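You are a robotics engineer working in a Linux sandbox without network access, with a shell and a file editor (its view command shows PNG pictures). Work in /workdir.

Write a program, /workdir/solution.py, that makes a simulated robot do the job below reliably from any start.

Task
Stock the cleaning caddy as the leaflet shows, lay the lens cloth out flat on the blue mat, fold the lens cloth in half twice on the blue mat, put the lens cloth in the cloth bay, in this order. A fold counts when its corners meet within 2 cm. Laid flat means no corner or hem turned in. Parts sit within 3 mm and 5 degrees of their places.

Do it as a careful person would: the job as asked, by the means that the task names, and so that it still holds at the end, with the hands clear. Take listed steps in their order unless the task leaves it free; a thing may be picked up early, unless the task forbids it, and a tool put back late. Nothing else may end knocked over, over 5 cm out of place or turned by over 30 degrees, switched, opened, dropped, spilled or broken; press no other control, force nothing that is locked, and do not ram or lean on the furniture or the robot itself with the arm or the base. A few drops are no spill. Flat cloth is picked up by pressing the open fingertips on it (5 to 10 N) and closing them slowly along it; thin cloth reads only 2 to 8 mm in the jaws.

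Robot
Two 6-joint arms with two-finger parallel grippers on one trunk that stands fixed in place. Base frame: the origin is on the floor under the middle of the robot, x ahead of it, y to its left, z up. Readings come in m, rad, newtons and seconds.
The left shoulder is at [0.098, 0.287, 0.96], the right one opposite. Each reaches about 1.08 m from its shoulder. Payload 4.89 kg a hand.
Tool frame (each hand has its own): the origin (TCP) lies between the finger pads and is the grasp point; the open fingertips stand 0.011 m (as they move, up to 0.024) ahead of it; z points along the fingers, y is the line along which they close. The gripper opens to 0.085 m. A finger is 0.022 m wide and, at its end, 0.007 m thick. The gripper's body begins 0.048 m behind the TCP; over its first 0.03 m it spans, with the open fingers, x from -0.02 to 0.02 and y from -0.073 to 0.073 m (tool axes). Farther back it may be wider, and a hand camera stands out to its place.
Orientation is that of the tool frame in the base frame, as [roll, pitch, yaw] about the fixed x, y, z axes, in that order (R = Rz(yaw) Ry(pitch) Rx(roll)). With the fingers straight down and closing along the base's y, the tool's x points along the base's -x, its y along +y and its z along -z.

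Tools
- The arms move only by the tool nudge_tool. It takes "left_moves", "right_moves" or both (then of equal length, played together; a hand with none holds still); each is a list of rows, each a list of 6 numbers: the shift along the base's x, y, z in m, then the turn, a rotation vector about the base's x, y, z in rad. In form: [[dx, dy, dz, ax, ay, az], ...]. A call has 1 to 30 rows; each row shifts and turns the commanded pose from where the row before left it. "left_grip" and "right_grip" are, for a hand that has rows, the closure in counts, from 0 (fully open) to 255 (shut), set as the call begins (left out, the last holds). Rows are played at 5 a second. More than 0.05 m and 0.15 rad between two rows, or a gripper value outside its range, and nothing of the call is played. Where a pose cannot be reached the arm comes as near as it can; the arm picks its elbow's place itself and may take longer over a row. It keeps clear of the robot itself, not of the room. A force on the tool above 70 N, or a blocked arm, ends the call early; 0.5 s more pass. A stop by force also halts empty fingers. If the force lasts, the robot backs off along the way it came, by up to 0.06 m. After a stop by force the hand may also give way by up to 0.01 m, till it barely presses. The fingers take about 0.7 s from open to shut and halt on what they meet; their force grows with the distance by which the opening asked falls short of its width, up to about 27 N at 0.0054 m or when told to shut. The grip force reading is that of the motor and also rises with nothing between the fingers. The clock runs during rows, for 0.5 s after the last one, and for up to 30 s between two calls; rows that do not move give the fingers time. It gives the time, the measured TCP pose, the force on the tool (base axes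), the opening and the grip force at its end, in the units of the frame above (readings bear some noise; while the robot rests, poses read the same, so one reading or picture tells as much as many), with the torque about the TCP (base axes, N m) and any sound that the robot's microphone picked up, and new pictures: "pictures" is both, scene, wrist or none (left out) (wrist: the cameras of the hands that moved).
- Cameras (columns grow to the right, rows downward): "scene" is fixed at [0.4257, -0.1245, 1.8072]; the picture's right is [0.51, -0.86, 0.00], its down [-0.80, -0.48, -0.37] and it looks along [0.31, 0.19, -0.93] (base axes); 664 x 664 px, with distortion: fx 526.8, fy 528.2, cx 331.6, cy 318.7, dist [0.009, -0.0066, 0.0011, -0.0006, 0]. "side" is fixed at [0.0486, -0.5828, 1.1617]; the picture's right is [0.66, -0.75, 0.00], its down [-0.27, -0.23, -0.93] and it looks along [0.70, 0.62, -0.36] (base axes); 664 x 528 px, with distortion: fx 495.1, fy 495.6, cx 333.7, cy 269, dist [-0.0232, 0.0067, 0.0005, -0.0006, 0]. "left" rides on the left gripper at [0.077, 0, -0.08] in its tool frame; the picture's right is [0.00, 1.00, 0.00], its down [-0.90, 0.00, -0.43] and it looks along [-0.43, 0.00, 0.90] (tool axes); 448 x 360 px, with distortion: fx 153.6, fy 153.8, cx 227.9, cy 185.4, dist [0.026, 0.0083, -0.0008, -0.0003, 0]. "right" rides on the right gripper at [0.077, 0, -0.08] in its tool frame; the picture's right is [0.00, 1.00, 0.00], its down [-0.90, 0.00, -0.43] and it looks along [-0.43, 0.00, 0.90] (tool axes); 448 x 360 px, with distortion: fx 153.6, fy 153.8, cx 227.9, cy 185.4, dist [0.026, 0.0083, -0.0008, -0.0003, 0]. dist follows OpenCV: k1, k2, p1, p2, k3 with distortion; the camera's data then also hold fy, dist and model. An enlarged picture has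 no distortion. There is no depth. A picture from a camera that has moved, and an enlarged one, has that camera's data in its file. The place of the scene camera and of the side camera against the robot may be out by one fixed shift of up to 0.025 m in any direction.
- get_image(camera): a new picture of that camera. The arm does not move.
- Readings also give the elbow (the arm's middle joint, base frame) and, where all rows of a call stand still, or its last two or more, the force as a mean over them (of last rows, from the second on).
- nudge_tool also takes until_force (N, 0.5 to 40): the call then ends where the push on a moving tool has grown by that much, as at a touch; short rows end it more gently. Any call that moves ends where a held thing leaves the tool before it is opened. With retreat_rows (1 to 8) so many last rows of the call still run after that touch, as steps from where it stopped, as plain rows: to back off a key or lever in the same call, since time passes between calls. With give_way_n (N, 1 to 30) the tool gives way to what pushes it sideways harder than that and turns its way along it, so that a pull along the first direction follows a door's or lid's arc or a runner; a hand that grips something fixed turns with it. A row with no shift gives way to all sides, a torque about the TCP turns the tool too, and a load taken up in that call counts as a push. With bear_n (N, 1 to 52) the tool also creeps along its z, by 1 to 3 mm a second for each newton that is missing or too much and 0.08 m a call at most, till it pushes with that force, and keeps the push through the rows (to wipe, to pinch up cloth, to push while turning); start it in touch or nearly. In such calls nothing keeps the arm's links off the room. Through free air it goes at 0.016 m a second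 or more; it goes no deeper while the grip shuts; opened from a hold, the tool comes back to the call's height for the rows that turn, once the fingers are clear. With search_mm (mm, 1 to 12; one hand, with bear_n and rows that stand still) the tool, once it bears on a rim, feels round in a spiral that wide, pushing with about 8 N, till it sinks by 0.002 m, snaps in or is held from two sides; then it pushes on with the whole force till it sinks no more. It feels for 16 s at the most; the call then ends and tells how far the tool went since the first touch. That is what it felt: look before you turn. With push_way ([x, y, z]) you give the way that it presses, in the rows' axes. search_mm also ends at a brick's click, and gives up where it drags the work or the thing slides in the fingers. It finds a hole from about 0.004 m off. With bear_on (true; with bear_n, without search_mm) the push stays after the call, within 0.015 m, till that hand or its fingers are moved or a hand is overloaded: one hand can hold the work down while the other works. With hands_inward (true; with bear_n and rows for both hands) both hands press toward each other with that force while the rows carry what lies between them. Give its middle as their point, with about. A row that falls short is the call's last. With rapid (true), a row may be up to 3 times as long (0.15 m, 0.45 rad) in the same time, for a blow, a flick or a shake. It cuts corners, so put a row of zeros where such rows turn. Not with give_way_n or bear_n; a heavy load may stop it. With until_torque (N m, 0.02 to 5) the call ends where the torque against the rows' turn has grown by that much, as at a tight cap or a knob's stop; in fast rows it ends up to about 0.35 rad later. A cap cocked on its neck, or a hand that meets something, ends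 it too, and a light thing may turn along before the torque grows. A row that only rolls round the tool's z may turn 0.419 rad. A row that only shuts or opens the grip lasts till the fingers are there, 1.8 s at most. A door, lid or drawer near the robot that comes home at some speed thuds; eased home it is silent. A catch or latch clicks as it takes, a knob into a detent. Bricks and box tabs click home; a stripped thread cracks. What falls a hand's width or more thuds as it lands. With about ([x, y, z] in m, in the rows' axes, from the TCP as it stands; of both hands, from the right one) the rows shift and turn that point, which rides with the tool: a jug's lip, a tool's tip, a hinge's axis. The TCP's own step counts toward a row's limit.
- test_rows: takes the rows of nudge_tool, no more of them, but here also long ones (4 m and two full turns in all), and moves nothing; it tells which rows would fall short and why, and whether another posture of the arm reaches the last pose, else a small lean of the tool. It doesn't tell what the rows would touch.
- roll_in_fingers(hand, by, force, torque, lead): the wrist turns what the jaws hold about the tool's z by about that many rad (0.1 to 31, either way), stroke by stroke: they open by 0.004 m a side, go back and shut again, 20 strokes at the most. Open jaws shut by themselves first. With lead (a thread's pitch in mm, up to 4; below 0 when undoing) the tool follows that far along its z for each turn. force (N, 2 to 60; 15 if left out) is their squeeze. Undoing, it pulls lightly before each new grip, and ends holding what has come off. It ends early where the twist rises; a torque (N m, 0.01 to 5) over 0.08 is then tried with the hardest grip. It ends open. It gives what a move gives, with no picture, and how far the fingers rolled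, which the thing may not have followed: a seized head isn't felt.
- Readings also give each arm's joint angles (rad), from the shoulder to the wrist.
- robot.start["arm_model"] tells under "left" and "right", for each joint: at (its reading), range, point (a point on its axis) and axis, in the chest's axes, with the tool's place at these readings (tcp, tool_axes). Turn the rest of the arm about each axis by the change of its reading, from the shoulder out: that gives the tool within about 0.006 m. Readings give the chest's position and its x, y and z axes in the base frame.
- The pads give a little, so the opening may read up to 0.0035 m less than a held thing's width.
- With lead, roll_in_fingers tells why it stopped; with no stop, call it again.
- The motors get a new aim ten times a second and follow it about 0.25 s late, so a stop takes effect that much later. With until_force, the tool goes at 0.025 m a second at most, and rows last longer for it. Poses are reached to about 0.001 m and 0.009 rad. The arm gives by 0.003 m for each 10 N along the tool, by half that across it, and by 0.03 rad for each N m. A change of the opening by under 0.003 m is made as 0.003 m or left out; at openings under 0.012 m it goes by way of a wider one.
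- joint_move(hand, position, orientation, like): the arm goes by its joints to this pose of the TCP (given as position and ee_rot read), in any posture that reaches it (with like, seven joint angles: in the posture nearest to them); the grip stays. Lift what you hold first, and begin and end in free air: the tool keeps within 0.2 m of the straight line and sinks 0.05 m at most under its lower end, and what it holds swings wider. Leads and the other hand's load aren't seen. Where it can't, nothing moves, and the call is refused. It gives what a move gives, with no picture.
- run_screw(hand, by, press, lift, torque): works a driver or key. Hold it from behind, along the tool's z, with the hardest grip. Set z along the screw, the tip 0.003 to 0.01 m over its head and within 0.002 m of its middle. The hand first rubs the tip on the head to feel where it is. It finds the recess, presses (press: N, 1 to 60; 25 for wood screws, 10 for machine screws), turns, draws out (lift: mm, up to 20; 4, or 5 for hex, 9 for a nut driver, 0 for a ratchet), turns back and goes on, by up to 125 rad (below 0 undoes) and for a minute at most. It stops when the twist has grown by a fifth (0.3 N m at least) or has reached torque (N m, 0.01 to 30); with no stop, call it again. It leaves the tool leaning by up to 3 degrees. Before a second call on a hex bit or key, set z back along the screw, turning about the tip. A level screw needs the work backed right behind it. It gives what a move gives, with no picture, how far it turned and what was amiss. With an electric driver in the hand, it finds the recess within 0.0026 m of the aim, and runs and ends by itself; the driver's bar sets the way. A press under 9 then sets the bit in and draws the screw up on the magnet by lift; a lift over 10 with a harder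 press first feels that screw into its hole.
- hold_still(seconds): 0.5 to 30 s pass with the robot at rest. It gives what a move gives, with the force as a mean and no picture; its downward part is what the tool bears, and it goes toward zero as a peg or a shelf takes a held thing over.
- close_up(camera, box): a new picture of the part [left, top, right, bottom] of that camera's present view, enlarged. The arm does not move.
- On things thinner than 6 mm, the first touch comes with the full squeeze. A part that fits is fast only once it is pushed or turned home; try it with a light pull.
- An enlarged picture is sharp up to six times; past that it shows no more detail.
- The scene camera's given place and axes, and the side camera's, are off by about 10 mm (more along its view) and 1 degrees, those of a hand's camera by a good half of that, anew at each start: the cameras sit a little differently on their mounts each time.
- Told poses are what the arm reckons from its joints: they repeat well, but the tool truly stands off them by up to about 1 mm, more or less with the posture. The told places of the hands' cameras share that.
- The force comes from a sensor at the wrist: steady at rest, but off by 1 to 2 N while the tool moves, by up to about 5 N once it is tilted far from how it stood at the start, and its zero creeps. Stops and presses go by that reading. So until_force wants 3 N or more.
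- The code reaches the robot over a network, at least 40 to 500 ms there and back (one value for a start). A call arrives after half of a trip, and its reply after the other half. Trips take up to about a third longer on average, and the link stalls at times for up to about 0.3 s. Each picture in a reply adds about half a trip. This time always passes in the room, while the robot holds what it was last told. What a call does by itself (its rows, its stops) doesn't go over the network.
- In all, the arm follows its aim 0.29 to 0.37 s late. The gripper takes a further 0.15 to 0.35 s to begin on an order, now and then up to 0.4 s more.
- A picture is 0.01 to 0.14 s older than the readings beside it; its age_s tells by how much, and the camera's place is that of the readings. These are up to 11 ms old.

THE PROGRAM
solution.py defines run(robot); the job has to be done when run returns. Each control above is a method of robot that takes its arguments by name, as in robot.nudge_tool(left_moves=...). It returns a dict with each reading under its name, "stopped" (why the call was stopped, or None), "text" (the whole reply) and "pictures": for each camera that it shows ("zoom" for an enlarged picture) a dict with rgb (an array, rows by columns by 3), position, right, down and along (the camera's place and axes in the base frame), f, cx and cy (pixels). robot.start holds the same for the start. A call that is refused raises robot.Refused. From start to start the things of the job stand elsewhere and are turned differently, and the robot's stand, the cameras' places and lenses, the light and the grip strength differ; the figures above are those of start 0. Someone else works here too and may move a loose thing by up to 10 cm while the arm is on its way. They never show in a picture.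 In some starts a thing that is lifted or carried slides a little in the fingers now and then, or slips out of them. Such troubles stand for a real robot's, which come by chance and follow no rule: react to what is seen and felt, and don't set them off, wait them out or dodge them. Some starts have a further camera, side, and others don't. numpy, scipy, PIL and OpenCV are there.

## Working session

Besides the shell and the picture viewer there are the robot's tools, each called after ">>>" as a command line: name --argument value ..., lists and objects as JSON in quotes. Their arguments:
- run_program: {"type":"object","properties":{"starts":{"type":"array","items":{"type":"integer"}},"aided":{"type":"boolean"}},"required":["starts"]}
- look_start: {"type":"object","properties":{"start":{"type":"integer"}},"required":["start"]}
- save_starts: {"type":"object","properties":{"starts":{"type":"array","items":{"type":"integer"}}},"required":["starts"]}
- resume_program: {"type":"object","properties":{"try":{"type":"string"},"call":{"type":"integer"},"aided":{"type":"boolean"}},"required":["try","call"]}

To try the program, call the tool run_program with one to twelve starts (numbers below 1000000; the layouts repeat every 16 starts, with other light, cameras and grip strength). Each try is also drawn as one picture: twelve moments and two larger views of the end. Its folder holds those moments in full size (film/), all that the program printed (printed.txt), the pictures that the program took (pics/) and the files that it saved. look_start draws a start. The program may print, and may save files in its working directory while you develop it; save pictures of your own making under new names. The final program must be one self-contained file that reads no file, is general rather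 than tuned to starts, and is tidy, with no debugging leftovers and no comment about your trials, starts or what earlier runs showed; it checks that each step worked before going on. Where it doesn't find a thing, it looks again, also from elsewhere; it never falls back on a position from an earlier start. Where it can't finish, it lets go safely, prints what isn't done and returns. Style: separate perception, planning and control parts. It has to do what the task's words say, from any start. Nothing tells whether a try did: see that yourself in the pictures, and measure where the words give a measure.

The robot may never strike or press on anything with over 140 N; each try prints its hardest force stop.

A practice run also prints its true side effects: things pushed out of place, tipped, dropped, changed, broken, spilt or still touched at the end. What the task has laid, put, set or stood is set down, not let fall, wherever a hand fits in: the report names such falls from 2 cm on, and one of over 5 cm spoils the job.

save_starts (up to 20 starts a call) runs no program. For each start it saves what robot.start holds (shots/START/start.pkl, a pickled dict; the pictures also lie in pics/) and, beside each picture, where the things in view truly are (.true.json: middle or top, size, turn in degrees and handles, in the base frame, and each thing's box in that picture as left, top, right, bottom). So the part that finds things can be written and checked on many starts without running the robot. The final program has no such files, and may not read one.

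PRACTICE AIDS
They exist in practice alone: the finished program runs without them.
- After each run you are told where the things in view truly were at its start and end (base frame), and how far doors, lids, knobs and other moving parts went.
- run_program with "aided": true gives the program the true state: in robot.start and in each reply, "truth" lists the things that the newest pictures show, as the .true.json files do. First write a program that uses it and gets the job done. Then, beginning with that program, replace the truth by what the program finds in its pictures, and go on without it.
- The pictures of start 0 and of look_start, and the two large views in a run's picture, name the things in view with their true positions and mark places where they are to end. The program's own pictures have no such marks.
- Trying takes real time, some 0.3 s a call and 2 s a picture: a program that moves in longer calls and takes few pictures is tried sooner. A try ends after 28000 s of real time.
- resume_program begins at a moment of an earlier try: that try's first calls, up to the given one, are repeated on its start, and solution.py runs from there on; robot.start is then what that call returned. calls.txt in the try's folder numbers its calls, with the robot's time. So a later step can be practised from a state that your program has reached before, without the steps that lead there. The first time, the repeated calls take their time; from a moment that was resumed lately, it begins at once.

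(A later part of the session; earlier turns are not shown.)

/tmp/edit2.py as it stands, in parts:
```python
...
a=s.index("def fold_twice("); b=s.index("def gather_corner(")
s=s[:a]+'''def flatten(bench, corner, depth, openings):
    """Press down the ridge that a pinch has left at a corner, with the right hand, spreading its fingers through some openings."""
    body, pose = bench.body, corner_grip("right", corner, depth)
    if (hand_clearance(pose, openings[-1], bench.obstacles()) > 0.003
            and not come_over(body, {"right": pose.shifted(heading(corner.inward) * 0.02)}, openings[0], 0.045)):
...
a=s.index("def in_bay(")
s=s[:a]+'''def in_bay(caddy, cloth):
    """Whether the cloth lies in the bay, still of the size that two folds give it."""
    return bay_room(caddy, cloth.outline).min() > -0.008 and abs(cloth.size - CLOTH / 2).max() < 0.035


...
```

```bash
cd /workdir && cat src/t_stock.py
```

```text
# ---------------------------------------------------------------- the job: getting to know the bench

DOWN = [0.0, 0.0, -1.0]


class Bench:
    """What is known of the things on the bench, and the looks that bring it up to date."""

    def __init__(self, body):
        self.body = body
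        self.mat = None
        self.edge = None
        self.caddy = None
        self.loose = {}
        self.stocked = []
        self.fallen = set()
        self.heap = np.zeros((0, 3))

    @property
    def height(self):
        return self.mat[3] - MAT_THICKNESS

    def point(self, x, y, z=0.0):
        """A point given from the middle of the mat."""
        return placed([x, y, z], self.mat, self.mat[3])

    def on_bench(self, point):
        x, y, _ = local(point, self.mat)
        return -0.25 < x < 0.3 and abs(y) < 0.8

    def caddy_at(self, pose, slack):
        return norm((self.caddy.pose - pose)[:2]) < slack and abs(wrap(self.caddy.pose[2] - pose[2])) < 5 * slack

    def obstacles(self, without=None):
        parts = [*self.loose.values(), *map(self.caddy.seated, self.stocked)]
        return [part for part in parts if part.kind is not without]

    def floor(self, point):
        """The height of the bench or the mat at a point."""
        return self.mat[3] if abs(local(point, self.mat)[:2]).max() < MAT / 2 else self.height

    def relief(self, without=None):
        shapes = [points for part in self.obstacles(without) for _, points in part.pieces()]
        shapes += [placed(rectangle(0, 0, (MAT, MAT), 0), self.mat, self.mat[3]), placed(LEAFLET, self.mat, self.height),
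                   placed(rectangle(0, 0, CADDY, 0), self.caddy.pose, self.caddy.top), self.heap]
        return Relief(self.mat, filter(len, shapes))

    def free_spots(self, near, relief):
        """Level places with room round them, the nearest to a point first."""
        spots = [self.point(x, y) for x in np.arange(-0.1, 0.11, 0.025) for y in np.arange(-0.1, 0.56, 0.025)
                 if abs(y - MAT / 2) > 0.03]
        spots = [at(spot, self.floor(spot)) for spot in spots
                 if relief.lack(np.vstack([circle(*spot[:2], radius, spot[2] + 0.003, 24) for radius in (0.02, 0.045, 0.07)])) < 0]
        return sorted(spots, key=lambda spot: norm(spot - near))

    def measure(self):
        """Find the mat, and from it and the fingers how the cameras truly sit."""
        body = self.body
        for _ in range(3):
            body.park()
            self.mat = find_mat(body.view("scene"))
            if self.mat is None:
                continue
            views = [body.view("scene", self.point(0, 0), 0.3)]
            for x, y, z, yaw in ((-0.12, 0.22, 0.26, -1.4), (-0.1, 0.17, 0.22, 0.0), (-0.1, 0.14, 0.22, 1.4)):
                body.move({hand: [Pose(self.point(x, SIDE[hand] * y, z), SIDE[hand] * yaw)] for hand in HANDS},
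                          {hand: STROKE for hand in HANDS}, rest=1)
                views += [body.view(hand) for hand in HANDS]
            if calibrate(views, self.mat, body.mounts) > 0.12:
                self.edge = find_bench_edge(views[0], self.mat)
                return
        raise Trouble("the blue mat was not found")

    def look_for_caddy(self):
        body = self.body
        body.park()
        for attempt in range(3):
            view = body.view("scene")
            rough = search_caddy(view, self.point(0, -0.25), (0.22, 0.45), self.mat[3] + CADDY_HEIGHT - 0.001, self.stocked)
            if self.caddy:
                rough = max(rough, fit_caddy(self.caddy, view, 0.007, self.stocked), key=lambda caddy: caddy.score)
            caddy = fit_caddy(rough, body.view("scene", rough.point(0, 0), 0.22), 0.004, self.stocked)
            if caddy.score > 0.7:
                self.caddy = caddy
                return
            view = self.look_down("right", self.point(-0.1, -0.2 * attempt))
            caddy = search_caddy(view, self.point(0, -0.25), (0.22, 0.45), rough.top, self.stocked)
            body.park()
            if caddy.score > 0.7:
                self.caddy = caddy
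                return
        raise Trouble("the caddy was not found")

    def look_down(self, hand, point, yaw=np.pi * 0.9):
        """A hand's picture of the bench round a point, from high above it."""
        self.body.move({hand: [tips_at(hand, at(point, self.height + 0.25), SIDE[hand] * -yaw)]}, {hand: STROKE}, rest=1)
        return self.body.view(hand)

    def check_caddy(self, view):
        """Bring the caddy's pose up to date from a hand's view; tells whether it was seen."""
        caddy = fit_caddy(self.caddy, view, 0.008, self.stocked)
        if caddy.score < 0.45:
            caddy = search_caddy(view, self.caddy.pose, (0.13, 0.13), self.caddy.top, self.stocked)
        if caddy.score >= 0.45:
            self.caddy = caddy
        return caddy.score >= 0.45

    def look_for_parts(self):
        """Find all parts that are not in their wells: by the scene camera, then from the hand."""
        body = self.body
        body.park()
        self.loose = {}
        for look in (lambda: body.view("scene", self.point(-0.02, 0.4), 0.3),
                     lambda: body.view("scene", self.point(0, 0), 0.3),
                     lambda: self.look_down("left", self.point(-0.1, 0.15)),
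                     lambda: self.look_down("left", self.point(-0.1, 0.45)),
                     lambda: self.look_down("left", self.point(0.0, 0.3), 0.0)):
            view = look()
            self.find_parts([kind for kind in KINDS if kind not in self.stocked and kind not in self.loose], view)
            if len(self.loose) + len(self.stocked) == len(KINDS):
                return

    def find_parts(self, kinds, view):
        """Search a view for parts, the plainest first, each keeping the others off its place."""
        for kind in sorted(kinds, key=lambda kind: (kind in self.fallen, sum(colour == "white" for colour, _ in kind.pieces))):
            others = self.obstacles(kind)

            def free(spot, in_caddy):
                return (self.on_bench(spot) and (caddy_gap(self.caddy.pose, spot[None]) < 0) == in_caddy
                        and all(part.distance(at(spot, part.middle[2])) > 0.008 for part in others))

            ways = [(self.height, False, False)]
            if kind in self.fallen:
                ways += [(self.height, False, True), *product((self.caddy.top, self.caddy.top - WELL_DEPTH), [True], (False, True))]
            parts = [search(kind, view, floor, partial(free, in_caddy=in_caddy), lying) for floor, in_caddy, lying in ways]
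            part = min(filter(None, parts), key=worst_last, default=None)
            if part and part.score > SURE:
                beside = caddy_gap(self.caddy.pose, part.middle[None]) > 0
                self.loose[kind] = replace(part, foot=part.foot + UP * beside * (self.floor(part.middle) - self.height))

    def look_for_heap(self):
        view = self.body.view("scene")
        outlines = blobs(view.likeness("yellow") > 0.6, 300)
        if outlines:
            self.heap = view.on_plane(outlines[0], self.height + 0.008) + UP * 0.008


# ---------------------------------------------------------------- the job: stocking the caddy

def at_height(pose, z):
    return pose.raised(z - pose.position[2])


def move_caddy(body, bench, goal, slack):
    """Take the caddy with the right hand and bring it to a pose: the empty one is lifted, the full one is drawn."""
    def plan():
        found = plan_drag("right", bench.caddy, caddy_route(bench.caddy.pose, goal, bench.mat), bench.stocked, bench.obstacles())
        if found is None:
            raise Trouble("no grip on the caddy is free")
        return found

    for _ in range(8):
        before = bench.caddy
        if bench.caddy_at(goal, slack):
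            return
        (first, *_), _, opening = plan()
        body.move({"right": [tips_at("right", first.tip + UP * 0.13, first.yaw, first.lean)]}, {"right": opening}, rest=1)
        if bench.check_caddy(body.view("right")) and norm((bench.caddy.pose - before.pose)[:2]) < 0.01:
            poses, width, opening = plan()
            body.move({"right": [poses[0].raised(0.03)]}, {"right": opening}, step=0.03)
            if not body.move({"right": poses[:1]}, until_force=8):
                body.jaws({"right": 0.0})
                if abs(body.opening("right") - width) < 0.005:
                    lift = 0.012 if not bench.stocked else 0.001 if bench.floor(before.point(0, 0)) > bench.height else 0.006
                    body.move({"right": [poses[0].raised(lift)]}, step=0.006)
                    body.move({"right": [pose.raised(lift) for pose in poses[1:]]}, step=0.032, spin=0.13, until_force=20)
                    body.move({"right": [at_height(body.pose("right"), poses[0].position[2] + 0.001)]}, until_force=9)
                body.jaws({"right": opening})
            body.move({"right": [body.pose("right").raised(0.03)]})
        bench.look_for_caddy()
    raise Trouble("the caddy could not be brought to its place")


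class Grasp:
    """A part in the left hand, watched by that hand's camera."""

    def __init__(self, body, part):
        self.body, self.kind = body, part.kind
        state = body.state("left")
        self.part = replace(part, foot=part.foot - state.axes[:, 1] * part.in_frame(state).middle[1])
        self.held = self.part.in_frame(state)
        self.first_view = self.look()

    def look(self):
        return self.body.view("left", self.body.tip("left"), 0.07)

    def holds(self):
        """Whether the part is still in the fingers; finds how it sits there."""
        if self.body.opening("left") < 0.0015:
            return False
        self.held = slippage(self.part, self.first_view, self.look())
        return self.held.score > 0.3

    def let_go(self, play):
        """Open a little and rise clear of the part."""
        body = self.body
        body.jaws({"left": body.opening("left") + 2 * play})
        top = self.held.carried(body.state("left")).middle[2] + self.kind.height / 2
        body.move({"left": [body.pose("left").raised(max(0.03, top + 0.02 - body.tip("left")[2]))]}, step=0.03, rest=1)


def hover_over(body, bench, pose, opening):
    """Go over all that stands on the bench to a place above a pose."""
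    ceiling = max(0.1 + bench.height, *(part.middle[2] + part.kind.height / 2 for part in bench.obstacles())) + 0.025
    way = [tips_at("left", at(p.tip, max(ceiling, p.tip[2])), p.yaw, p.lean) for p in (body.pose("left"), pose)]
    return body.move({"left": way}, {"left": opening}, rest=1)


def plan_take(bench, part):
    obstacles = bench.obstacles(part.kind)
    if part.upright:
        return plan_transfer("left", part, bench.caddy.seated(part.kind), obstacles)
    return plan_pick_up("left", part, obstacles, bench.relief(part.kind))


def take_part(body, bench, part, plan):
    """Grip a part with the left hand. Gives the grasp, or None if the part did not stand or lie as it was thought to."""
    kind, opening = part.kind, plan.width + 0.014
    hover_over(body, bench, plan.grip if part.upright else Pose(part.middle, plan.grip.yaw), opening if part.upright else STROKE)
    view = body.view("left", part.middle, 0.075)
    seen = locate(part, view, 0.012)
    if seen.score < SURE:
        bench.fallen.add(kind)
        if not part.upright:
            bench.find_parts([kind], view)
        return None
    turning = seen.axes @ part.axes.T
    grip = Pose(seen.foot + turning @ (plan.grip.position - part.foot), plan.grip.yaw + bearing(turning[:, 0]), turning @ plan.grip.lean)
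    way = [at_height(grip, body.pose("left").position[2] - 0.012), grip]
    if kind in bench.fallen:
        body.move({"left": way[:1]}, {"left": opening})
        body.move({"left": way[1:]}, until_force=6)
    else:
        body.move({"left": way}, step=0.025)
    body.jaws({"left": 0.0})
    if abs(body.opening("left") - plan.width) > 0.005 or norm(body.pose("left").position - grip.position) > 0.008:
        body.jaws({"left": opening})
        body.move({"left": way[:1]}, step=0.03)
        return None
    del bench.loose[kind]
    return Grasp(body, seen)


def carry(body, bench, grasp, goal):
    """Bring the held part over the pose that `goal` gives for it, with a look at it before the caddy and at the end."""
    for _ in range(4):
        held, relief = grasp.held, bench.relief()
        way = carry_way("left", held, body.opening("left"), body.pose("left"), goal(held), relief)
        apart = [caddy_gap(bench.caddy.pose, pose.position[None]) > 0.07 for pose in way]
        leg = way[:apart.index(False)] if apart[1] and not apart[-1] else way
        stopped = body.move({"left": leg}, step=0.03, rest=1)
        if not grasp.holds():
            return False
        if not stopped and leg is way and norm(goal(grasp.held).position - goal(held).position) < 0.01:
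            return True
    return False


def set_down(body, bench, grasp):
    """Put the held part on a free place of the bench."""
    relief, now = bench.relief(), body.pose("left")
    spots = bench.free_spots(now.position, relief)

    def goal(held):
        return plan_set_down("left", held, now, spots, relief) or at_height(now, bench.height + 0.03)

    carry(body, bench, grasp, goal)
    put_down_here(body, bench, grasp)


def put_down_here(body, bench, grasp):
    if body.opening("left") > 0.0015:
        body.move({"left": [at_height(body.pose("left"), bench.height + 0.015)]}, until_force=4)
    grasp.let_go(0.007)
    bench.fallen.add(grasp.kind)


def put_part(body, bench, grasp, yaw):
    """Carry the held part to its well and stand it in; tells whether it went home."""
    kind = grasp.kind

    def home(held):
        turning = wrap(bench.caddy.pose[2] + np.pi / 2 - yaw, np.pi / 2) if kind.length else 0.0
        return standing_up(held, bench.caddy.seated(kind).foot, yaw + turning)

    def short():
        return body.pose("left").position[2] - home(grasp.held).position[2]

    for _ in range(2):
        if not carry(body, bench, grasp, home):
            put_down_here(body, bench, grasp)
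            return False
        bench.check_caddy(body.view("left"))
        goal = home(grasp.held)
        if hand_clearance(goal, body.opening("left") + 0.008, bench.obstacles()) < 0:
            break
        body.move({"left": [at_height(goal, body.pose("left").position[2] - 0.005), goal.raised(WELL_DEPTH + 0.008)]}, step=0.015)
        body.move({"left": [goal.raised(-0.005)]}, until_force=6)
        if short() > WELL_DEPTH - 0.006:
            body.stay(["left"], 3, bear_n=8, search_mm=6, push_way=DOWN)
        if short() < WELL_DEPTH - 0.006:
            felt_home = abs(short()) < 0.004
            grasp.let_go(0.004)
            seat = bench.caddy.seated(kind)
            seen = locate(seat, body.view("left", seat.middle, 0.075), 0.004)
            if seen.score > (0.25 if felt_home else 0.4):
                bench.stocked.append(kind)
                return True
            bench.fallen.add(kind)
            return False
        body.move({"left": [body.pose("left").raised(HEADROOM)]}, step=0.01)
    set_down(body, bench, grasp)
    return False


def fetch_caddy(body, bench, slack):
    """Bring the caddy's wells within the left hand's reach."""
    parts = [points for part in bench.loose.values() if caddy_gap(bench.caddy.pose, part.middle[None]) > 0 for _, points in part.pieces()]
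    body.park()
    move_caddy(body, bench, stocking_place(bench.mat, np.vstack([bench.heap, placed(LEAFLET, bench.mat), *parts])), slack)


def stock_part(body, bench, kind):
    for _ in range(14):
        part = bench.loose.get(kind)
        if part and part.upright and norm(part.foot - bench.caddy.seated(kind).foot) < 0.004:
            bench.stocked.append(bench.loose.pop(kind).kind)
            return
        plan = part and plan_take(bench, part)
        grasp = plan and take_part(body, bench, part, plan)
        if not part:
            bench.fallen.add(kind)
        elif not plan:
            fetch_caddy(body, bench, 0.01)
        elif not grasp and bench.loose[kind] is not part:
            continue
        elif grasp and plan.put_yaw is None:
            set_down(body, bench, grasp)
        elif grasp and put_part(body, bench, grasp, plan.put_yaw):
            return
        bench.look_for_caddy()
        bench.look_for_parts()
    raise Trouble(f"the {kind.name} is not in its well")


def stock_caddy(body, bench):
    bench.look_for_caddy()
    bench.look_for_heap()
    bench.look_for_parts()
    fetch_caddy(body, bench, 0.02)
    for kind in KINDS:
        stock_part(body, bench, kind)


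def clear_mat(body, bench):
    """Draw the caddy off the mat, to the right, with its bay toward the robot."""
    bench.look_for_caddy()
    move_caddy(body, bench, np.array([*bench.point(-0.04, -0.38)[:2], bench.mat[2] - np.pi / 2]), 0.025)
```

```bash
cd /workdir && cat src/n_stock.py
```

```text
# ---------------------------------------------------------------- planning: taking and placing the parts

HEADROOM = 0.018    # under a carried part


def hand_points(opening):
    """Points on the outside of a hand, in the tool frame."""
    tip, half = TIP - tip_setback(opening), opening / 2
    sections = np.array([(0.011, half + 0.008, tip), (0.011, half + 0.014, tip - 0.016), (0.014, half + 0.022, tip - 0.037),
                         (0.020, min(half + 0.04, 0.073), -0.035), (0.020, 0.060 + half * 0.3, -0.048), (0.040, 0.06, -0.08)])
    sections = np.vstack([sections, (sections[1:] + sections[:-1]) / 2])
    points = [section * (i, j, 1) for section in sections for i in (-1, 0, 1) for j in (-1, 1)]
    points += [(x, y, tip) for x in (-0.011, 0.011) for y in (-half, half)]
    points += [(x, y, z) for x, z in ((-0.02, -0.048), (0.02, -0.048), (-0.04, -0.08), (0.045, -0.07)) for y in (-0.03, 0, 0.03)]
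    points += [(x, y, -0.062) for x in (0.06, 0.08, 0.10) for y in (-0.025, 0, 0.025)]
    return np.vstack([points] + [circle(0, 0, radius, z, 10) for radius, z in ((0.045, -0.115), (0.05, -0.15), (0.06, -0.19))])


def hand_clearance(pose, opening, obstacles):
    points = pose.position + hand_points(opening) @ pose.axes.T
    return min((part.distance(points).min() for part in obstacles), default=1.0)


class Relief:
    """The height of all that lies and stands on the bench, on a grid. Each shape is the corners of a convex thing."""
    CELL = 0.004

    def __init__(self, mat, shapes):
        self.mat, self.origin = mat, mat[:2] - [0.5, 1.0]
        self.heights = np.full((250, 520), mat[3] - MAT_THICKNESS, np.float32)
        for points in sorted(shapes, key=lambda points: points[:, 2].max()):
            cv2.fillConvexPoly(self.heights, cv2.convexHull(self.cells(points)[:, ::-1].copy()), float(points[:, 2].max()))
        self.heights = cv2.dilate(self.heights, np.ones((3, 3)))

    def cells(self, points):
        cells = np.rint((points[..., :2] - self.origin) / self.CELL).astype(np.int32)
        return np.clip(cells, 0, np.array(self.heights.shape, np.int32) - 1)

    def lack(self, points):
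        """How far a set of points must rise to be clear of it all."""
        cells = self.cells(points)
        return (self.heights[cells[..., 0], cells[..., 1]] - points[..., 2]).max(axis=-1)

    def clears(self, hand, pose, opening):
        balls, radii = arm_balls(hand, pose)
        return max(self.lack(pose.position + hand_points(opening)[6:] @ pose.axes.T), self.lack(balls - np.outer(radii, UP)) + 0.015) < 0


def pitched(position, yaw, pitch):
    """A pose leant about the line along which the fingers close; above 0 the camera comes underneath."""
    return Pose(np.asarray(position, float), yaw, leaning(-heading(yaw), pitch))


def pitch_of(pose):
    return pose.lean @ leaning(-heading(pose.yaw), 1.0)


def holding(kind, foot, yaw, pitch):
    """The pose that holds an upright part with its foot at a point."""
    pose = pitched(foot + UP * (kind.grip_height + 0.010 + FINGER / 2 * abs(np.sin(pitch))), yaw, pitch)
    return pose.shifted(-(TIP - tip_setback(kind.grip_width) - 0.010) * pose.axes[:, 2])


def standing_up(held, foot, yaw):
    """The pose in which a part, given in the tool frame, stands upright with its foot at a point."""
    pose = pitched(foot, yaw, np.arctan2(-held.axes[0, 2], -held.axes[2, 2]))
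    return pose.shifted(-pose.axes @ held.foot)


@dataclass
class Transfer:
    grip: Pose
    width: float
    put_yaw: float = None   # None: the part is to be stood up on the bench first


def plan_transfer(hand, part, seat, obstacles):
    """The turns of the hand that take an upright part and set it down at a seat with the most room, or None."""
    kind, plans = part.kind, []

    def options(place, pitch, play):
        yaws = arm_bearing(hand, place.foot) + np.linspace(-2.8, 2.8, 41)
        if kind.length:
            yaws = [usable_yaw(hand, place.foot, bearing(place.axes[:, 1]) + half) for half in (0, np.pi)]
        poses = [holding(kind, place.foot, yaw, pitch) for yaw in yaws]
        return [(pose, hand_clearance(pose, kind.grip_width + 2 * play, obstacles)) for pose in poses
                if in_reach(hand, pose.raised(0.11))]

    for pitch in (0.0, 0.25, -0.25, 0.5, -0.5):
        if plans and abs(pitch) > 0.3:
            break
        for (take, room_a), (put, room_b) in product(options(part, pitch, 0.007), options(seat, pitch, 0.004)):
            room = min(room_a, 0.015) + min(room_b, 0.012) + 3 * min(room_a, room_b, 0.004)
            effort = 0.0012 * (abs(put.yaw - take.yaw) + 0.5 * abs(put.yaw)) + 0.015 * abs(pitch)
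            plans.append((room - effort, Transfer(take, kind.grip_width, put.yaw)))
    return max(plans, key=lambda plan: plan[0])[1] if plans else None


def plan_pick_up(hand, part, obstacles, relief):
    """A grip across a fallen part: leant toward its top, so that it can be stood up, or else from straight above."""
    kind, toward_top = part.kind, bearing(part.axes[:, 2])
    width = kind.length if kind.length and abs(part.axes[2, 0]) > 0.7 else 2 * kind.radius
    waist = part.foot + 0.45 * kind.height * part.axes[:, 2]
    floor = part.bottom
    for half, pitch in ((np.pi, 0.6), (0, -1.0), (np.pi, 0.0), (0, 0.0), (np.pi, 0.3), (np.pi, -0.3), (0, 0.3), (0, -0.3)):
        pose = pitched(waist, usable_yaw(hand, waist, toward_top + half), pitch)
        lowest = (pose.position + hand_points(width) @ pose.axes.T)[:, 2].min()
        away = UP - pose.axes[:, 2]
        pose = pose.shifted(away / away[2] * max(0.0, floor + 0.002 - lowest))
        if (in_reach(hand, pose.raised(0.12)) and hand_clearance(pose, width + 0.012, obstacles) > 0.002
                and (abs(pitch) < 0.5 or relief.clears(hand, pose.raised(0.004), width + 0.012))):
            return Transfer(pose, width)
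    return None


def can_stand_up(hand, part, relief):
    plan = plan_pick_up(hand, part, [], relief)
    return plan is not None and abs(pitch_of(plan.grip)) > 0.5


def plan_set_down(hand, held, now, spots, relief):
    """The pose that stands a held part on the nearest of some spots; if the grip forbids that, lays it for a better grip."""
    stands = abs(pitch_of(standing_up(held, now.position, 0.0))) < 1.25
    for spot in spots:
        if stands:
            yaws = sorted(arm_bearing(hand, spot) + np.linspace(-2.8, 2.8, 15), key=lambda yaw: abs(yaw - now.yaw))
            poses = [standing_up(held, spot, yaw) for yaw in yaws]
        else:
            part = held.carried(now)
            turning = bearing(arm_root(hand) - spot) - bearing(part.axes[:, 2])
            height = now.position[2] - part.bottom
            poses = [pitched(spot + UP * height, usable_yaw(hand, spot, now.yaw + turning + off), pitch_of(now))
                     for off in (0, 0.5, -0.5)]
        for pose in poses:
            if (in_reach(hand, pose.raised(0.1)) and relief.clears(hand, pose.raised(0.004), 0.07)
                    and (stands or can_stand_up(hand, held.carried(pose), relief))):
                return pose
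    return None


def cheapest_path(costs, first, last):
    """The cells of a grid that lead from one cell to another at the least cost."""
    cells = np.arange(costs.size).reshape(costs.shape)
    pairs = ((cells[1:], cells[:-1], 1.0), (cells[:, 1:], cells[:, :-1], 1.0),
             (cells[1:, 1:], cells[:-1, :-1], 1.41), (cells[1:, :-1], cells[:-1, 1:], 1.41))
    graph = sum(csr_matrix((length * (costs.flat[a.ravel()] + costs.flat[b.ravel()]), (a.ravel(), b.ravel())), (costs.size,) * 2)
                for a, b, length in pairs)
    following = csgraph.dijkstra(graph, False, cells[tuple(last)], True)[1]
    path = [cells[tuple(first)]]
    while following[path[-1]] >= 0:
        path.append(following[path[-1]])
    return np.column_stack(np.unravel_index(path, costs.shape))


def carry_way(hand, held, width, start, goal, relief):
    """Poses from over one pose to over another. They lead round things where they can, and keep off the bench's edge."""
    load = np.vstack([hand_points(width), held.skin(0.012)[0][::3], held.ring(0, held.kind.radius)])

    def turned(share):
        return pitched(np.zeros(3), start.yaw + share * (goal.yaw - start.yaw),
                       pitch_of(start) + share * (pitch_of(goal) - pitch_of(start)))

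    ends, cell = np.array([start.position, goal.position]) * [1, 1, 0], 0.01
    corner = ends.min(axis=0) - [0.12, 0.08, 0]
    counts = (np.ptp(ends, axis=0)[:2] + [0.24, 0.16]) // cell + 1
    grid = corner + cell * np.stack(np.meshgrid(*map(np.arange, counts), [0], indexing="ij"), axis=-1)[:, :, 0]
    needs = np.max([relief.lack(grid[:, :, None] + load @ turned(share).axes.T) for share in (0, 0.5, 1)], axis=0)
    costs = (1 + 70 * (needs - needs.min()) + 900 * np.maximum(-0.1 - local(grid, relief.mat)[..., 0], 0) ** 2
             + 300 * np.maximum(norm((grid - arm_root(hand))[..., :2]) - 0.89, 0))
    cells = cheapest_path(costs, *np.rint((ends - corner)[:, :2] / cell).astype(int))
    path = uniform_filter1d(np.vstack([ends[[0, 0]], grid[tuple(cells.T)], ends[[1, 1]]]), 3, axis=0, mode="nearest")
    lengths = np.r_[0, np.cumsum(norm(np.diff(path, axis=0)))]
    turning = np.hypot(goal.yaw - start.yaw, pitch_of(goal) - pitch_of(start))
    shares = np.linspace(0, 1, 4 * int(max(lengths[-1] / 0.025, turning / 0.13)) + 5)
    poses = [turned(share).shifted([np.interp(share * lengths[-1], lengths, c) for c in path.T]) for share in shares]
    needs = maximum_filter1d([relief.lack(pose.position + load @ pose.axes.T) for pose in poses], 9)
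    return [pose.raised(need + HEADROOM) for pose, need in zip(poses[::4], needs[::4])]


# ---------------------------------------------------------------- planning: moving the caddy

CADDY_GRIPS = (     # place in the caddy's frame, turn of the hand against it, width, opening
    ((0.028, 0.040), 0.0, 0.0235, 0.038),
    ((0.0, -0.163), 0.0, 0.004, 0.026),
    ((0.098, -0.015), np.pi / 2, 0.004, 0.026),
    ((-0.098, -0.015), np.pi / 2, 0.004, 0.026),
)


def caddy_gap(pose, points):
    """How far the nearest of some points lies outside the caddy's footprint."""
    outside = abs(local(points, pose)[:, :2]) - np.array(CADDY) / 2
    return np.where(outside.max(axis=1) > 0, norm(np.maximum(outside, 0)), outside.max(axis=1)).min()


def stocking_place(mat, occupied):
    """A pose on the mat, wells toward the parts and clear of them, where the left hand reaches the wells best."""
    places = []
    for x, y, yaw in product(np.arange(-0.11, 0.01, 0.02), np.arange(-0.22, 0.03, 0.02), np.arange(-0.1, 0.35, 0.1)):
        pose = np.array([*placed([x, y, 0], mat)[:2], mat[2] + yaw])
        overhang = -0.215 - local(placed(rectangle(0, 0, CADDY, 0), pose), mat)[:, 0].min()
        reach = norm(placed([(*kind.well, 0) for kind in KINDS], pose)[:, :2] - arm_root("left")[:2]).max()
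        places.append((max(0.86, reach) + 0.05 * (abs(yaw) + abs(y + 0.03))
                       + 30 * max(0.0, overhang, 0.035 - caddy_gap(pose, occupied)), pose))
    return min(places, key=lambda place: place[0])[1]


def caddy_route(start, goal, mat):
    """Poses that take the caddy to a goal; a wide turn is made where there is room for it, beside the mat's middle."""
    turning = wrap(goal[2] - start[2])
    stops = [start, np.array([*goal[:2], start[2] + turning])]
    if abs(turning) > 0.5:
        x, y = local(at(start, 0), mat)[:2]
        spot = placed([np.clip(x, -0.06, 0.0), np.clip(y, -0.3, -0.17), 0], mat)[:2]
        stops[1:1] = [np.array([*spot, start[2]]), np.array([*spot, start[2] + turning])]
    return [a + (b - a) * share for a, b in zip(stops, stops[1:])
            for share in np.linspace(0, 1, int(max(norm((b - a)[:2]) / 0.03, abs(b[2] - a[2]) / 0.12)) + 2)[1:]]


def plan_drag(hand, caddy, route, filled, obstacles):
    """The grip on the caddy that follows most of the route with the least twist on the fingers, pulling rather than pushing.

    Gives the hand's poses from the grip on, the width held and the opening, or None.
    """
    plans = []
    for (spot, twist, width, opening), half in product(CADDY_GRIPS, (0, np.pi)):
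        tip = caddy.point(*spot, 0.020)
        first = tips_at(hand, tip, usable_yaw(hand, tip, caddy.pose[2] + twist + half), level=True)
        if not in_reach(hand, first) or hand_clearance(first, opening, obstacles) < 0.004 or (width > 0.01) == bool(filled):
            continue
        poses = [first]
        for pose in route:
            turned = about_z(pose[2] - caddy.pose[2])
            step = Pose(placed(local(first.position, caddy.pose), pose), first.yaw + pose[2] - caddy.pose[2], turned @ first.lean)
            if not in_reach(hand, step):
                break
            poses.append(step)
        way = local(at(route[-1], 0), caddy.pose)
        lever = np.array([-spot[0], 0.055 - spot[1], 0])
        twisting = abs(np.cross(lever, unit(way))[2]) + norm(lever) * min(1.0, abs(route[-1][2] - caddy.pose[2]))
        pushing = bool(filled) * lever @ unit(way)
        plans.append((len(poses) / len(route) - 2 * twisting - 0.5 * pushing - 0.01 * abs(first.yaw), poses, width, opening))
    return max(plans, key=lambda plan: plan[0])[1:] if plans else None
```

```bash
cd /workdir && cat runs/054_start230/log.txt | cut -c1-200 | head -32; sed -n 1,70p src/b_things.py; cat src/o_cloth.py
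```

```text
[15 17] > stock_caddy
[18 22] caddy 0.99 [ 0.8421 -0.275  -3.0033] mat [ 0.8181  0.024  -0.0046  0.7423]
[19 22]  > look_for_parts
[21 25] found rinse bottle 0.53 [ 1.9  0.5 -0.2] tilt 0
[22 27]  > move_caddy
[37 72] caddy 1.00 [ 0.7081  0.0048 -0.002 ] mat [ 0.8181  0.024  -0.0046  0.7423]
[37 72]  > stock_part air blower
    shut 0.0076 [0.7456 0.4002 0.8268]
[52 97] seated air blower 0.00 [1.  0.7 0.2] tilt 0
[52 97]  > stock_part rinse bottle
[69 124] seated rinse bottle 0.00 [0.8 0.4 0.8] tilt 0
[69 124]  > stock_part lens cleaner bottle
[84 149] seated lens cleaner bottle 0.00 [0.2 0.5 0.7] tilt 0
[84 149]  > stock_part loupe
[101 177] seated loupe 0.00 [0.4 0.3 0.5] tilt 0
[101 177]  > stock_part lens brush
[118 205] seated lens brush 0.00 [ 0.2 -0.8  0.1] tilt 0
[118 205]  > stock_part swab tube
[133 230] seated swab tube 0.00 [1.2 0.4 0.2] tilt 0
[133 230]  > stock_part lens tissue pack
   held True 0.57 [ 0.003 -0.     0.007]
[148 253] seated lens tissue pack 0.00 [-0.   6.7 -8.6] tilt 28
[148 253] > handle_cloth
[152 259] caddy 0.93 [ 0.708   0.0047 -0.0029] mat [ 0.8181  0.024  -0.0046  0.7423]
[152 259]  > move_caddy
    shut 0.004 [ 0.8061 -0.0104  0.7538]
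[166 303] caddy 0.92 [ 0.7674 -0.3546 -1.5163] mat [ 0.8181  0.024  -0.0046  0.7423]
[169 305] t1 x spread 0.315 open 0.35 chords [0.038 0.232 0.249 0.231] size [0.226 0.249] flat False 
[169 305]  > open_by_flap
    corner [0.8717 0.2151 0.7584] in 100 ang 113 notch 0.05 side 1 [-0.034 -0.006]
    corner [0.8874 0.2343 0.742 ] in -168 ang 97 notch 1.63 side 1 [-0.0669 -0.0203]
    corner [0.8938 0.4519 0.7553] in -142 ang 97 notch 1.08 side -1 [-0.1392 -0.0121]
# ---------------------------------------------------------------- the robot and the things of the job

HANDS = ("left", "right")
SIDE = {"left": 1, "right": -1}
UPPER_ARM, FOREARM = 0.425, 0.392
STROKE = 0.085          # the widest opening of the jaws
FINGER = 0.022          # a finger's width
TIP = 0.023             # the shut fingertips, ahead of the TCP
PAD_END = 0.0095        # the end of an open pad's face, ahead of the TCP
MOUNT_ERROR = {"scene": [0.015, 0.015, 0.02] + [0.015] * 3,
               "left": [0.005] * 3 + [0.008] * 3,
               "right": [0.005] * 3 + [0.008] * 3}

BENCH_HEIGHT = 0.74     # a first guess; the height that counts is measured
MAT = 0.38
MAT_THICKNESS = 0.002
LEAFLET = [(x, y, 0.3) for x in (0.235, 0.4) for y in (-0.3, 0.3)]    # its room behind the mat
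CLOTH = 0.30
CLOTH_THICKNESS = 0.0025

CADDY = (0.20, 0.33)    # its own y runs from the cloth bay to the wells
CADDY_HEIGHT = 0.030
BAY = (0.192, 0.1895)
BAY_MIDDLE = -0.0663
BAY_FLOOR = 0.004
WELL_DEPTH = 0.025


@dataclass(frozen=True)
class Kind:
    """A part for the caddy. Its shape is a stack of convex pieces, each a colour and rings of (height, radius)."""
    name: str
    well: tuple             # its place in the caddy's frame, as the leaflet shows it
    pieces: tuple
    grip_height: float      # of the fingertips over its foot
    grip_width: float
    length: float = 0.0     # of a box, along its own y; the radii are then half its thickness

    @property
    def height(self):
        return self.pieces[-1][1][-1][0]

    @property
    def radius(self):
        return max(radius for _, rings in self.pieces for _, radius in rings)


def bottle(colour):
    return ((colour, ((0, 0.018), (0.029, 0.018))), ("white", ((0.029, 0.018), (0.060, 0.018))),
            (colour, ((0.060, 0.018), (0.064, 0.018), (0.075, 0.010))), ("white", ((0.075, 0.010), (0.091, 0.0097))))


KINDS = (   # in the leaflet's order
    Kind("air blower", (0.064, 0.131), (
        ("red", ((0.006, 0.018), (0.015, 0.022), (0.028, 0.024), (0.048, 0.024), (0.060, 0.0225), (0.074, 0.0155),
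                 (0.0835, 0.006))), ("black", ((0.0835, 0.004), (0.122, 0.0015)))), 0.086, 0.007),
    Kind("rinse bottle", (0.0, 0.133), bottle("white"), 0.036, 0.036),
    Kind("lens cleaner bottle", (-0.066, 0.133), bottle("blue"), 0.036, 0.036),
    Kind("loupe", (0.028, 0.071), (
        ("black", ((0, 0.021), (0.030, 0.021), (0.038, 0.016))), ("black", ((0.038, 0.016), (0.0545, 0.0158))),
        ("glass", ((0.0545, 0.0115), (0.055, 0.0115)))), 0.036, 0.032),
    Kind("lens brush", (-0.024, 0.071), (
        ("orange", ((0, 0.012), (0.051, 0.012), (0.060, 0.009))), ("metal", ((0.060, 0.009), (0.070, 0.009))),
        ("grey", ((0.070, 0.009), (0.088, 0.012), (0.094, 0.0105)))), 0.034, 0.024),
    Kind("swab tube", (-0.072, 0.071), (
        ("green", ((0, 0.015), (0.030, 0.015))), ("white", ((0.030, 0.015), (0.062, 0.015))),
        ("green", ((0.062, 0.015), (0.070, 0.015))), ("white", ((0.070, 0.0155), (0.084, 0.0153)))), 0.046, 0.031),
    Kind("lens tissue pack", (0.0783, 0.0645), (("purple", ((0, 0.011), (0.072, 0.011))),), 0.040, 0.022, 0.056),
)


# ---------------------------------------------------------------- planning: hands on the cloth

@dataclass
class Span:
    """The line between the two hands' fingertips, and how the hands stand to it."""
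    middle: np.ndarray
    angle: float        # of the way from the right hand to the left
    width: float
    twists: np.ndarray = field(default_factory=lambda: np.array([-np.pi, 0.0]))     # the hands' yaws, less the angle
    tilt: float = 0.0   # of both hands, toward `ahead`
    splay: np.ndarray = field(default_factory=lambda: np.zeros(2))      # the least that each hand leans outward

    @classmethod
    def between(cls, left, right):
        return cls((left + right) / 2, np.pi / 2 + wrap(bearing(left - right) - np.pi / 2), norm(left - right))

    @property
    def ahead(self):
        return heading(self.angle - np.pi / 2)

    def outward(self, hand):
        return SIDE[hand] * heading(self.angle)

    def tip(self, hand):
        return self.middle + self.outward(hand) * self.width / 2

    def shifted(self, shift):
        return replace(self, middle=self.middle + shift)

    def at_height(self, z):
        return replace(self, middle=at(self.middle, z))

    def inset(self, aside, ahead):
        """The span with its tips moved toward each other and ahead; each is one length, or the left's and the right's."""
        tips = [self.tip(hand) - self.outward(hand) * a + self.ahead * b
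                for hand, a, b in zip(HANDS, np.broadcast_to(aside, 2), np.broadcast_to(ahead, 2))]
        return replace(Span.between(*tips), twists=self.twists, tilt=self.tilt, splay=self.splay)

    def toward(self, other, share):
        return Span(*(a + share * (b - a) for a, b in zip(vars(self).values(), vars(other).values())))

    def poses(self, level=False):
        """Both hands' poses, leant apart as far as keeps the arms clear; with `level`, each with its fingertips at one height."""
        def pose(hand, yaw, spread):
            away = heading(yaw) * (heading(yaw) @ self.outward(hand)) if level else self.outward(hand)
            return unwound(hand, tips_at(hand, self.tip(hand), yaw, leaning(away, spread) + leaning(self.ahead, self.tilt), level))

        for spread in np.arange(0, 0.61, 0.04):
            poses = {hand: pose(hand, self.angle + twist, max(spread, splay)) for hand, twist, splay in zip(HANDS, self.twists, self.splay)}
            if arms_apart(poses) > 0.005:
                break
        return poses


def unwound(hand, pose):
    return replace(pose, yaw=pose.yaw - 1.01 * overwound(hand, pose))


def spans_along(stops, step=0.03):
    """Spans at small steps from each stop to the next."""
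    return [a.toward(b, share) for a, b in zip(stops, stops[1:])
            for share in np.linspace(0, 1, int(max(norm(b.middle - a.middle) / step, abs(b.angle - a.angle) / 0.12)) + 2)[1:]]


def on_fingertips(pose):
    """The pose raised so far that the fingertips' lower edge, not their middle, is at its place."""
    return pose.raised(abs(pose.axes[2, :2]) @ [FINGER / 2, 0.007])


def workable(poses):
    return all(in_reach(hand, pose) and norm(pose.lean) < 1.1 for hand, pose in poses.items()) and arms_apart(poses) > -0.005


def lookout(hand, point, height):
    """The pose that has the hand's camera about that high over a point, on the far side of the fingers."""
    yaw = arm_bearing(hand, point) - SIDE[hand] * 2.6
    return unwound(hand, tips_at(hand, point + UP * (height - 0.1) + heading(yaw) * 0.077, yaw))


def corner_turn(hand, corner):
    """How far a hand has to turn a corner so that the cloth trails flat behind hands that go away from the robot."""
    short = wrap(bearing([-1, -SIDE[hand]]) - corner.inward)
    if not corner.turned:
        return short
    flap = wrap(corner.inward + corner.side * np.pi / 4 + np.pi)
    return -2 * flap + wrap(short + 2 * flap)


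def corner_grip(hand, corner, depth, winding=0.0):
    """The pose in which the jaws close across a corner, up to a depth, with room in the wrist's range to turn it after.

    The jaws stand askew to the corner only where the arm's reach demands it.
    """
    def cost(pose):
        return (20 * abs(overwound(hand, pose)) + 9 * abs(overwound(hand, replace(pose, yaw=pose.yaw + winding)))
                + abs(pose.yaw + SIDE[hand] * 1.2))

    inward = heading(corner.inward)
    for skew in (0, 0.25, -0.25, 0.5, -0.5, 0.8, -0.8, 1.2, -1.2):
        pose = min((tips_at(hand, corner.point, corner.inward + skew + halves * np.pi, level=True) for halves in range(-2, 3)), key=cost)
        if norm(pose.lean) < 0.95:
            break
    for _ in range(3):
        edge = pose.axes[:, 0] * np.sign(pose.axes[:, 0] @ inward) * FINGER / 2
        pose = tips_at(hand, corner.point + inward * depth - edge + UP * min(edge[2], 0), unwound(hand, pose).yaw, level=True)
    return pose


def trail(direction, length, height, drag=0.0):
    """The way that lays down what hangs by that length: shifts from its end, each with the share of the hand's last tilt."""
    return [(UP * up - direction * back, share) for back, up, share in
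            ((length + 0.02 + drag, length + 0.03, 0), (length + 0.01 + 0.8 * drag, length, 0), (length, length - 0.03, 0),
             (0.045, 0.037, 1), (0.005, height + 0.01, 1), (0, height, 1))]


@dataclass
class Relay:
    """A way to take a cloth that lies nearly flat by two neighbouring corners and lay it anew, with the same face up."""
    poses: dict
    turns: list     # of the hands, till the cloth trails straight behind them
    way: int        # 1 if the hands then go away from the robot, else -1


def plan_relay(cloth, last_way):
    """The best hem within reach: long, with sharp corners, and not with those that were held when the cloth was laid last."""
    plans, corners = [], [cloth.tip(index) for index in cloth.corners]
    for first, step in product(range(4), (1, -1)):
        pair = corners[first], corners[(first + step) % 4]
        span, way = Span.between(*(corner.point for corner in pair)), -step
        if abs(span.angle - np.pi / 2) > 2.0:
            continue
        turns = [np.pi / 2 - span.angle + wrap(bearing(-way * span.ahead - span.outward(hand)) - corner.inward)
                 for hand, corner in zip(HANDS, pair)]
        poses = {hand: corner_grip(hand, corner, 0.019, turning) for hand, corner, turning in zip(HANDS, pair, turns)}
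        flaws = sum(cloth.blunt(corner.point) + 0.6 * (last_way * (corner.point - cloth.middle)[0] > 0) + norm(pose.lean) ** 2
                    for corner, pose in zip(pair, poses.values()))
        plans.append((flaws + 9 * (not workable(poses)) - 20 * span.width, Relay(poses, turns, way)))
    return min(plans, key=lambda plan: plan[0])[1]


def arch(start, end, shape):
    """Spans on the way from one to another, each given as its share of the way and its height over the end."""
    return [start.toward(end, share).at_height(end.middle[2] + height) for share, height in shape]


def sweep_grip(hand, cloth, corner, inward):
    """The pose in which the wide open jaws stand on the mat beside both edges of a corner, with the camera outside it."""
    across, near = np.cross(UP, inward), cloth.outline[norm(cloth.outline - corner) < 0.085] - corner
    depths = near @ inward
    for depth in depths.min() + np.arange(0.032, 0.015, -0.001):
        aside = near[depths < depth] @ across
        if np.ptp(aside) < STROKE - 0.012:
            break
    tip = corner + inward * (depth - FINGER / 2) + across * (aside.min() + aside.max()) / 2
    return on_fingertips(tips_at(hand, tip, usable_yaw(hand, corner, bearing(inward)), level=True))


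def plan_smoothing(cloth, slant):
    """The hands' poses on two opposite corners and their strokes outward: far left and near right (slant 1), or the others (-1)."""
    tips = {hand: cloth.far_tip(cloth.middle - SIDE[hand] * (LEFT + slant * AHEAD)).point for hand in HANDS}
    length = np.clip((np.sqrt(2) * CLOTH + 0.004 - norm(tips["left"] - tips["right"])) / 2, 0.004, 0.018)
    poses, strokes = {}, {}
    for hand, tip in tips.items():
        strokes[hand] = unit(tip - cloth.middle) * length
        pose = corner_grip(hand, Corner(tip, bearing(-strokes[hand])), 0.05)
        poses[hand] = on_fingertips(tips_at(hand, at(pose.tip, tip[2]) + strokes[hand], pose.yaw, level=True)).shifted(-strokes[hand])
    return poses, strokes


def far_corner(cloth, hand, z):
    """The corner of the folded cloth's far end on a hand's side."""
    ends = dict(zip(HANDS, cloth.ends(AHEAD)[::-1]))
    span = Span.between(*ends.values())
    return Corner(at(ends[hand], z), bearing(-span.ahead - span.outward(hand)))


def beside_cloth(mat, cloth):
    """The caddy's pose to the right of the folded cloth, with its bay toward the robot and room for a hand between them."""
    return np.array([*placed([-0.045, local(cloth.outline, mat)[:, 1].min() - 0.203, 0], mat)[:2], mat[2] - np.pi / 2])


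def bay_room(caddy, points):
    """How far each point lies inside the walls of the caddy's bay."""
    return (np.array(BAY) / 2 - abs(local(points, caddy.pose)[:, :2] - [0, BAY_MIDDLE])).min(axis=1)


def level_spot(cloth, caddy):
    """A point well inside the cloth and well clear of the caddy's walls, in the bay or beside the caddy."""
    spots = np.vstack([cloth.middle + share * (cloth.outline[::10] - cloth.middle) for share in (0.1, 0.4, 0.6, 0.8)])
    room = np.maximum(bay_room(caddy, spots), [caddy_gap(caddy.pose, spot[None]) for spot in spots])
    inside = norm(spots[:, None] - cloth.outline).min(axis=1)
    return spots[(2 * np.minimum(room, 0.05) + np.minimum(inside, 0.03)).argmax()]
```

```bash
cd /workdir && ls runs/054_start224/ runs/054_start236 runs/054_start230 | head -90; python3 - <<'E'
import cv2,glob,numpy as np
def g(s,n): return cv2.resize(cv2.imread(glob.glob(f'runs/054_start{s}/t{n}[a-z]*.png')[0]),(330,330))
rows=[np.hstack([g(224,n) for n in (10,11,12,13)]),np.hstack([g(236,n) for n in (8,9,10,11)])]
cv2.imwrite('/tmp/a.png',np.vstack(rows))
E
```

```text
runs/054_start224/:
calls.txt
film
film.png
log.txt
pics
printed.txt
solution.py
t10f2.png
t11bay.png
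t12bay.png
t13bay.png
t1x.png
t2x.png
t3r1.png
t4r1.png
t5r1.png
t6f1.png
t7f1.png
t8f2.png
t9f2.png
views2.pkl

runs/054_start230:
calls.txt
film
film.png
log.txt
pics
printed.txt
solution.py
t10bay.png
t11bay.png
t1x.png
t2x.png
t3r1.png
t4f1.png
t5f1.png
t6f2.png
t7f2.png
t8f2.png
t9bay.png
views2.pkl

runs/054_start236:
calls.txt
film
film.png
log.txt
pics
printed.txt
solution.py
t10bay.png
t11bay.png
t12bay.png
t13bay.png
t14f2.png
t15f2.png
t16x.png
t17x.png
t1x.png
t2x.png
t3r1.png
t4f1.png
t5f1.png
t6f2.png
t7f2.png
t8f2.png
t9bay.png
views2.pkl
```

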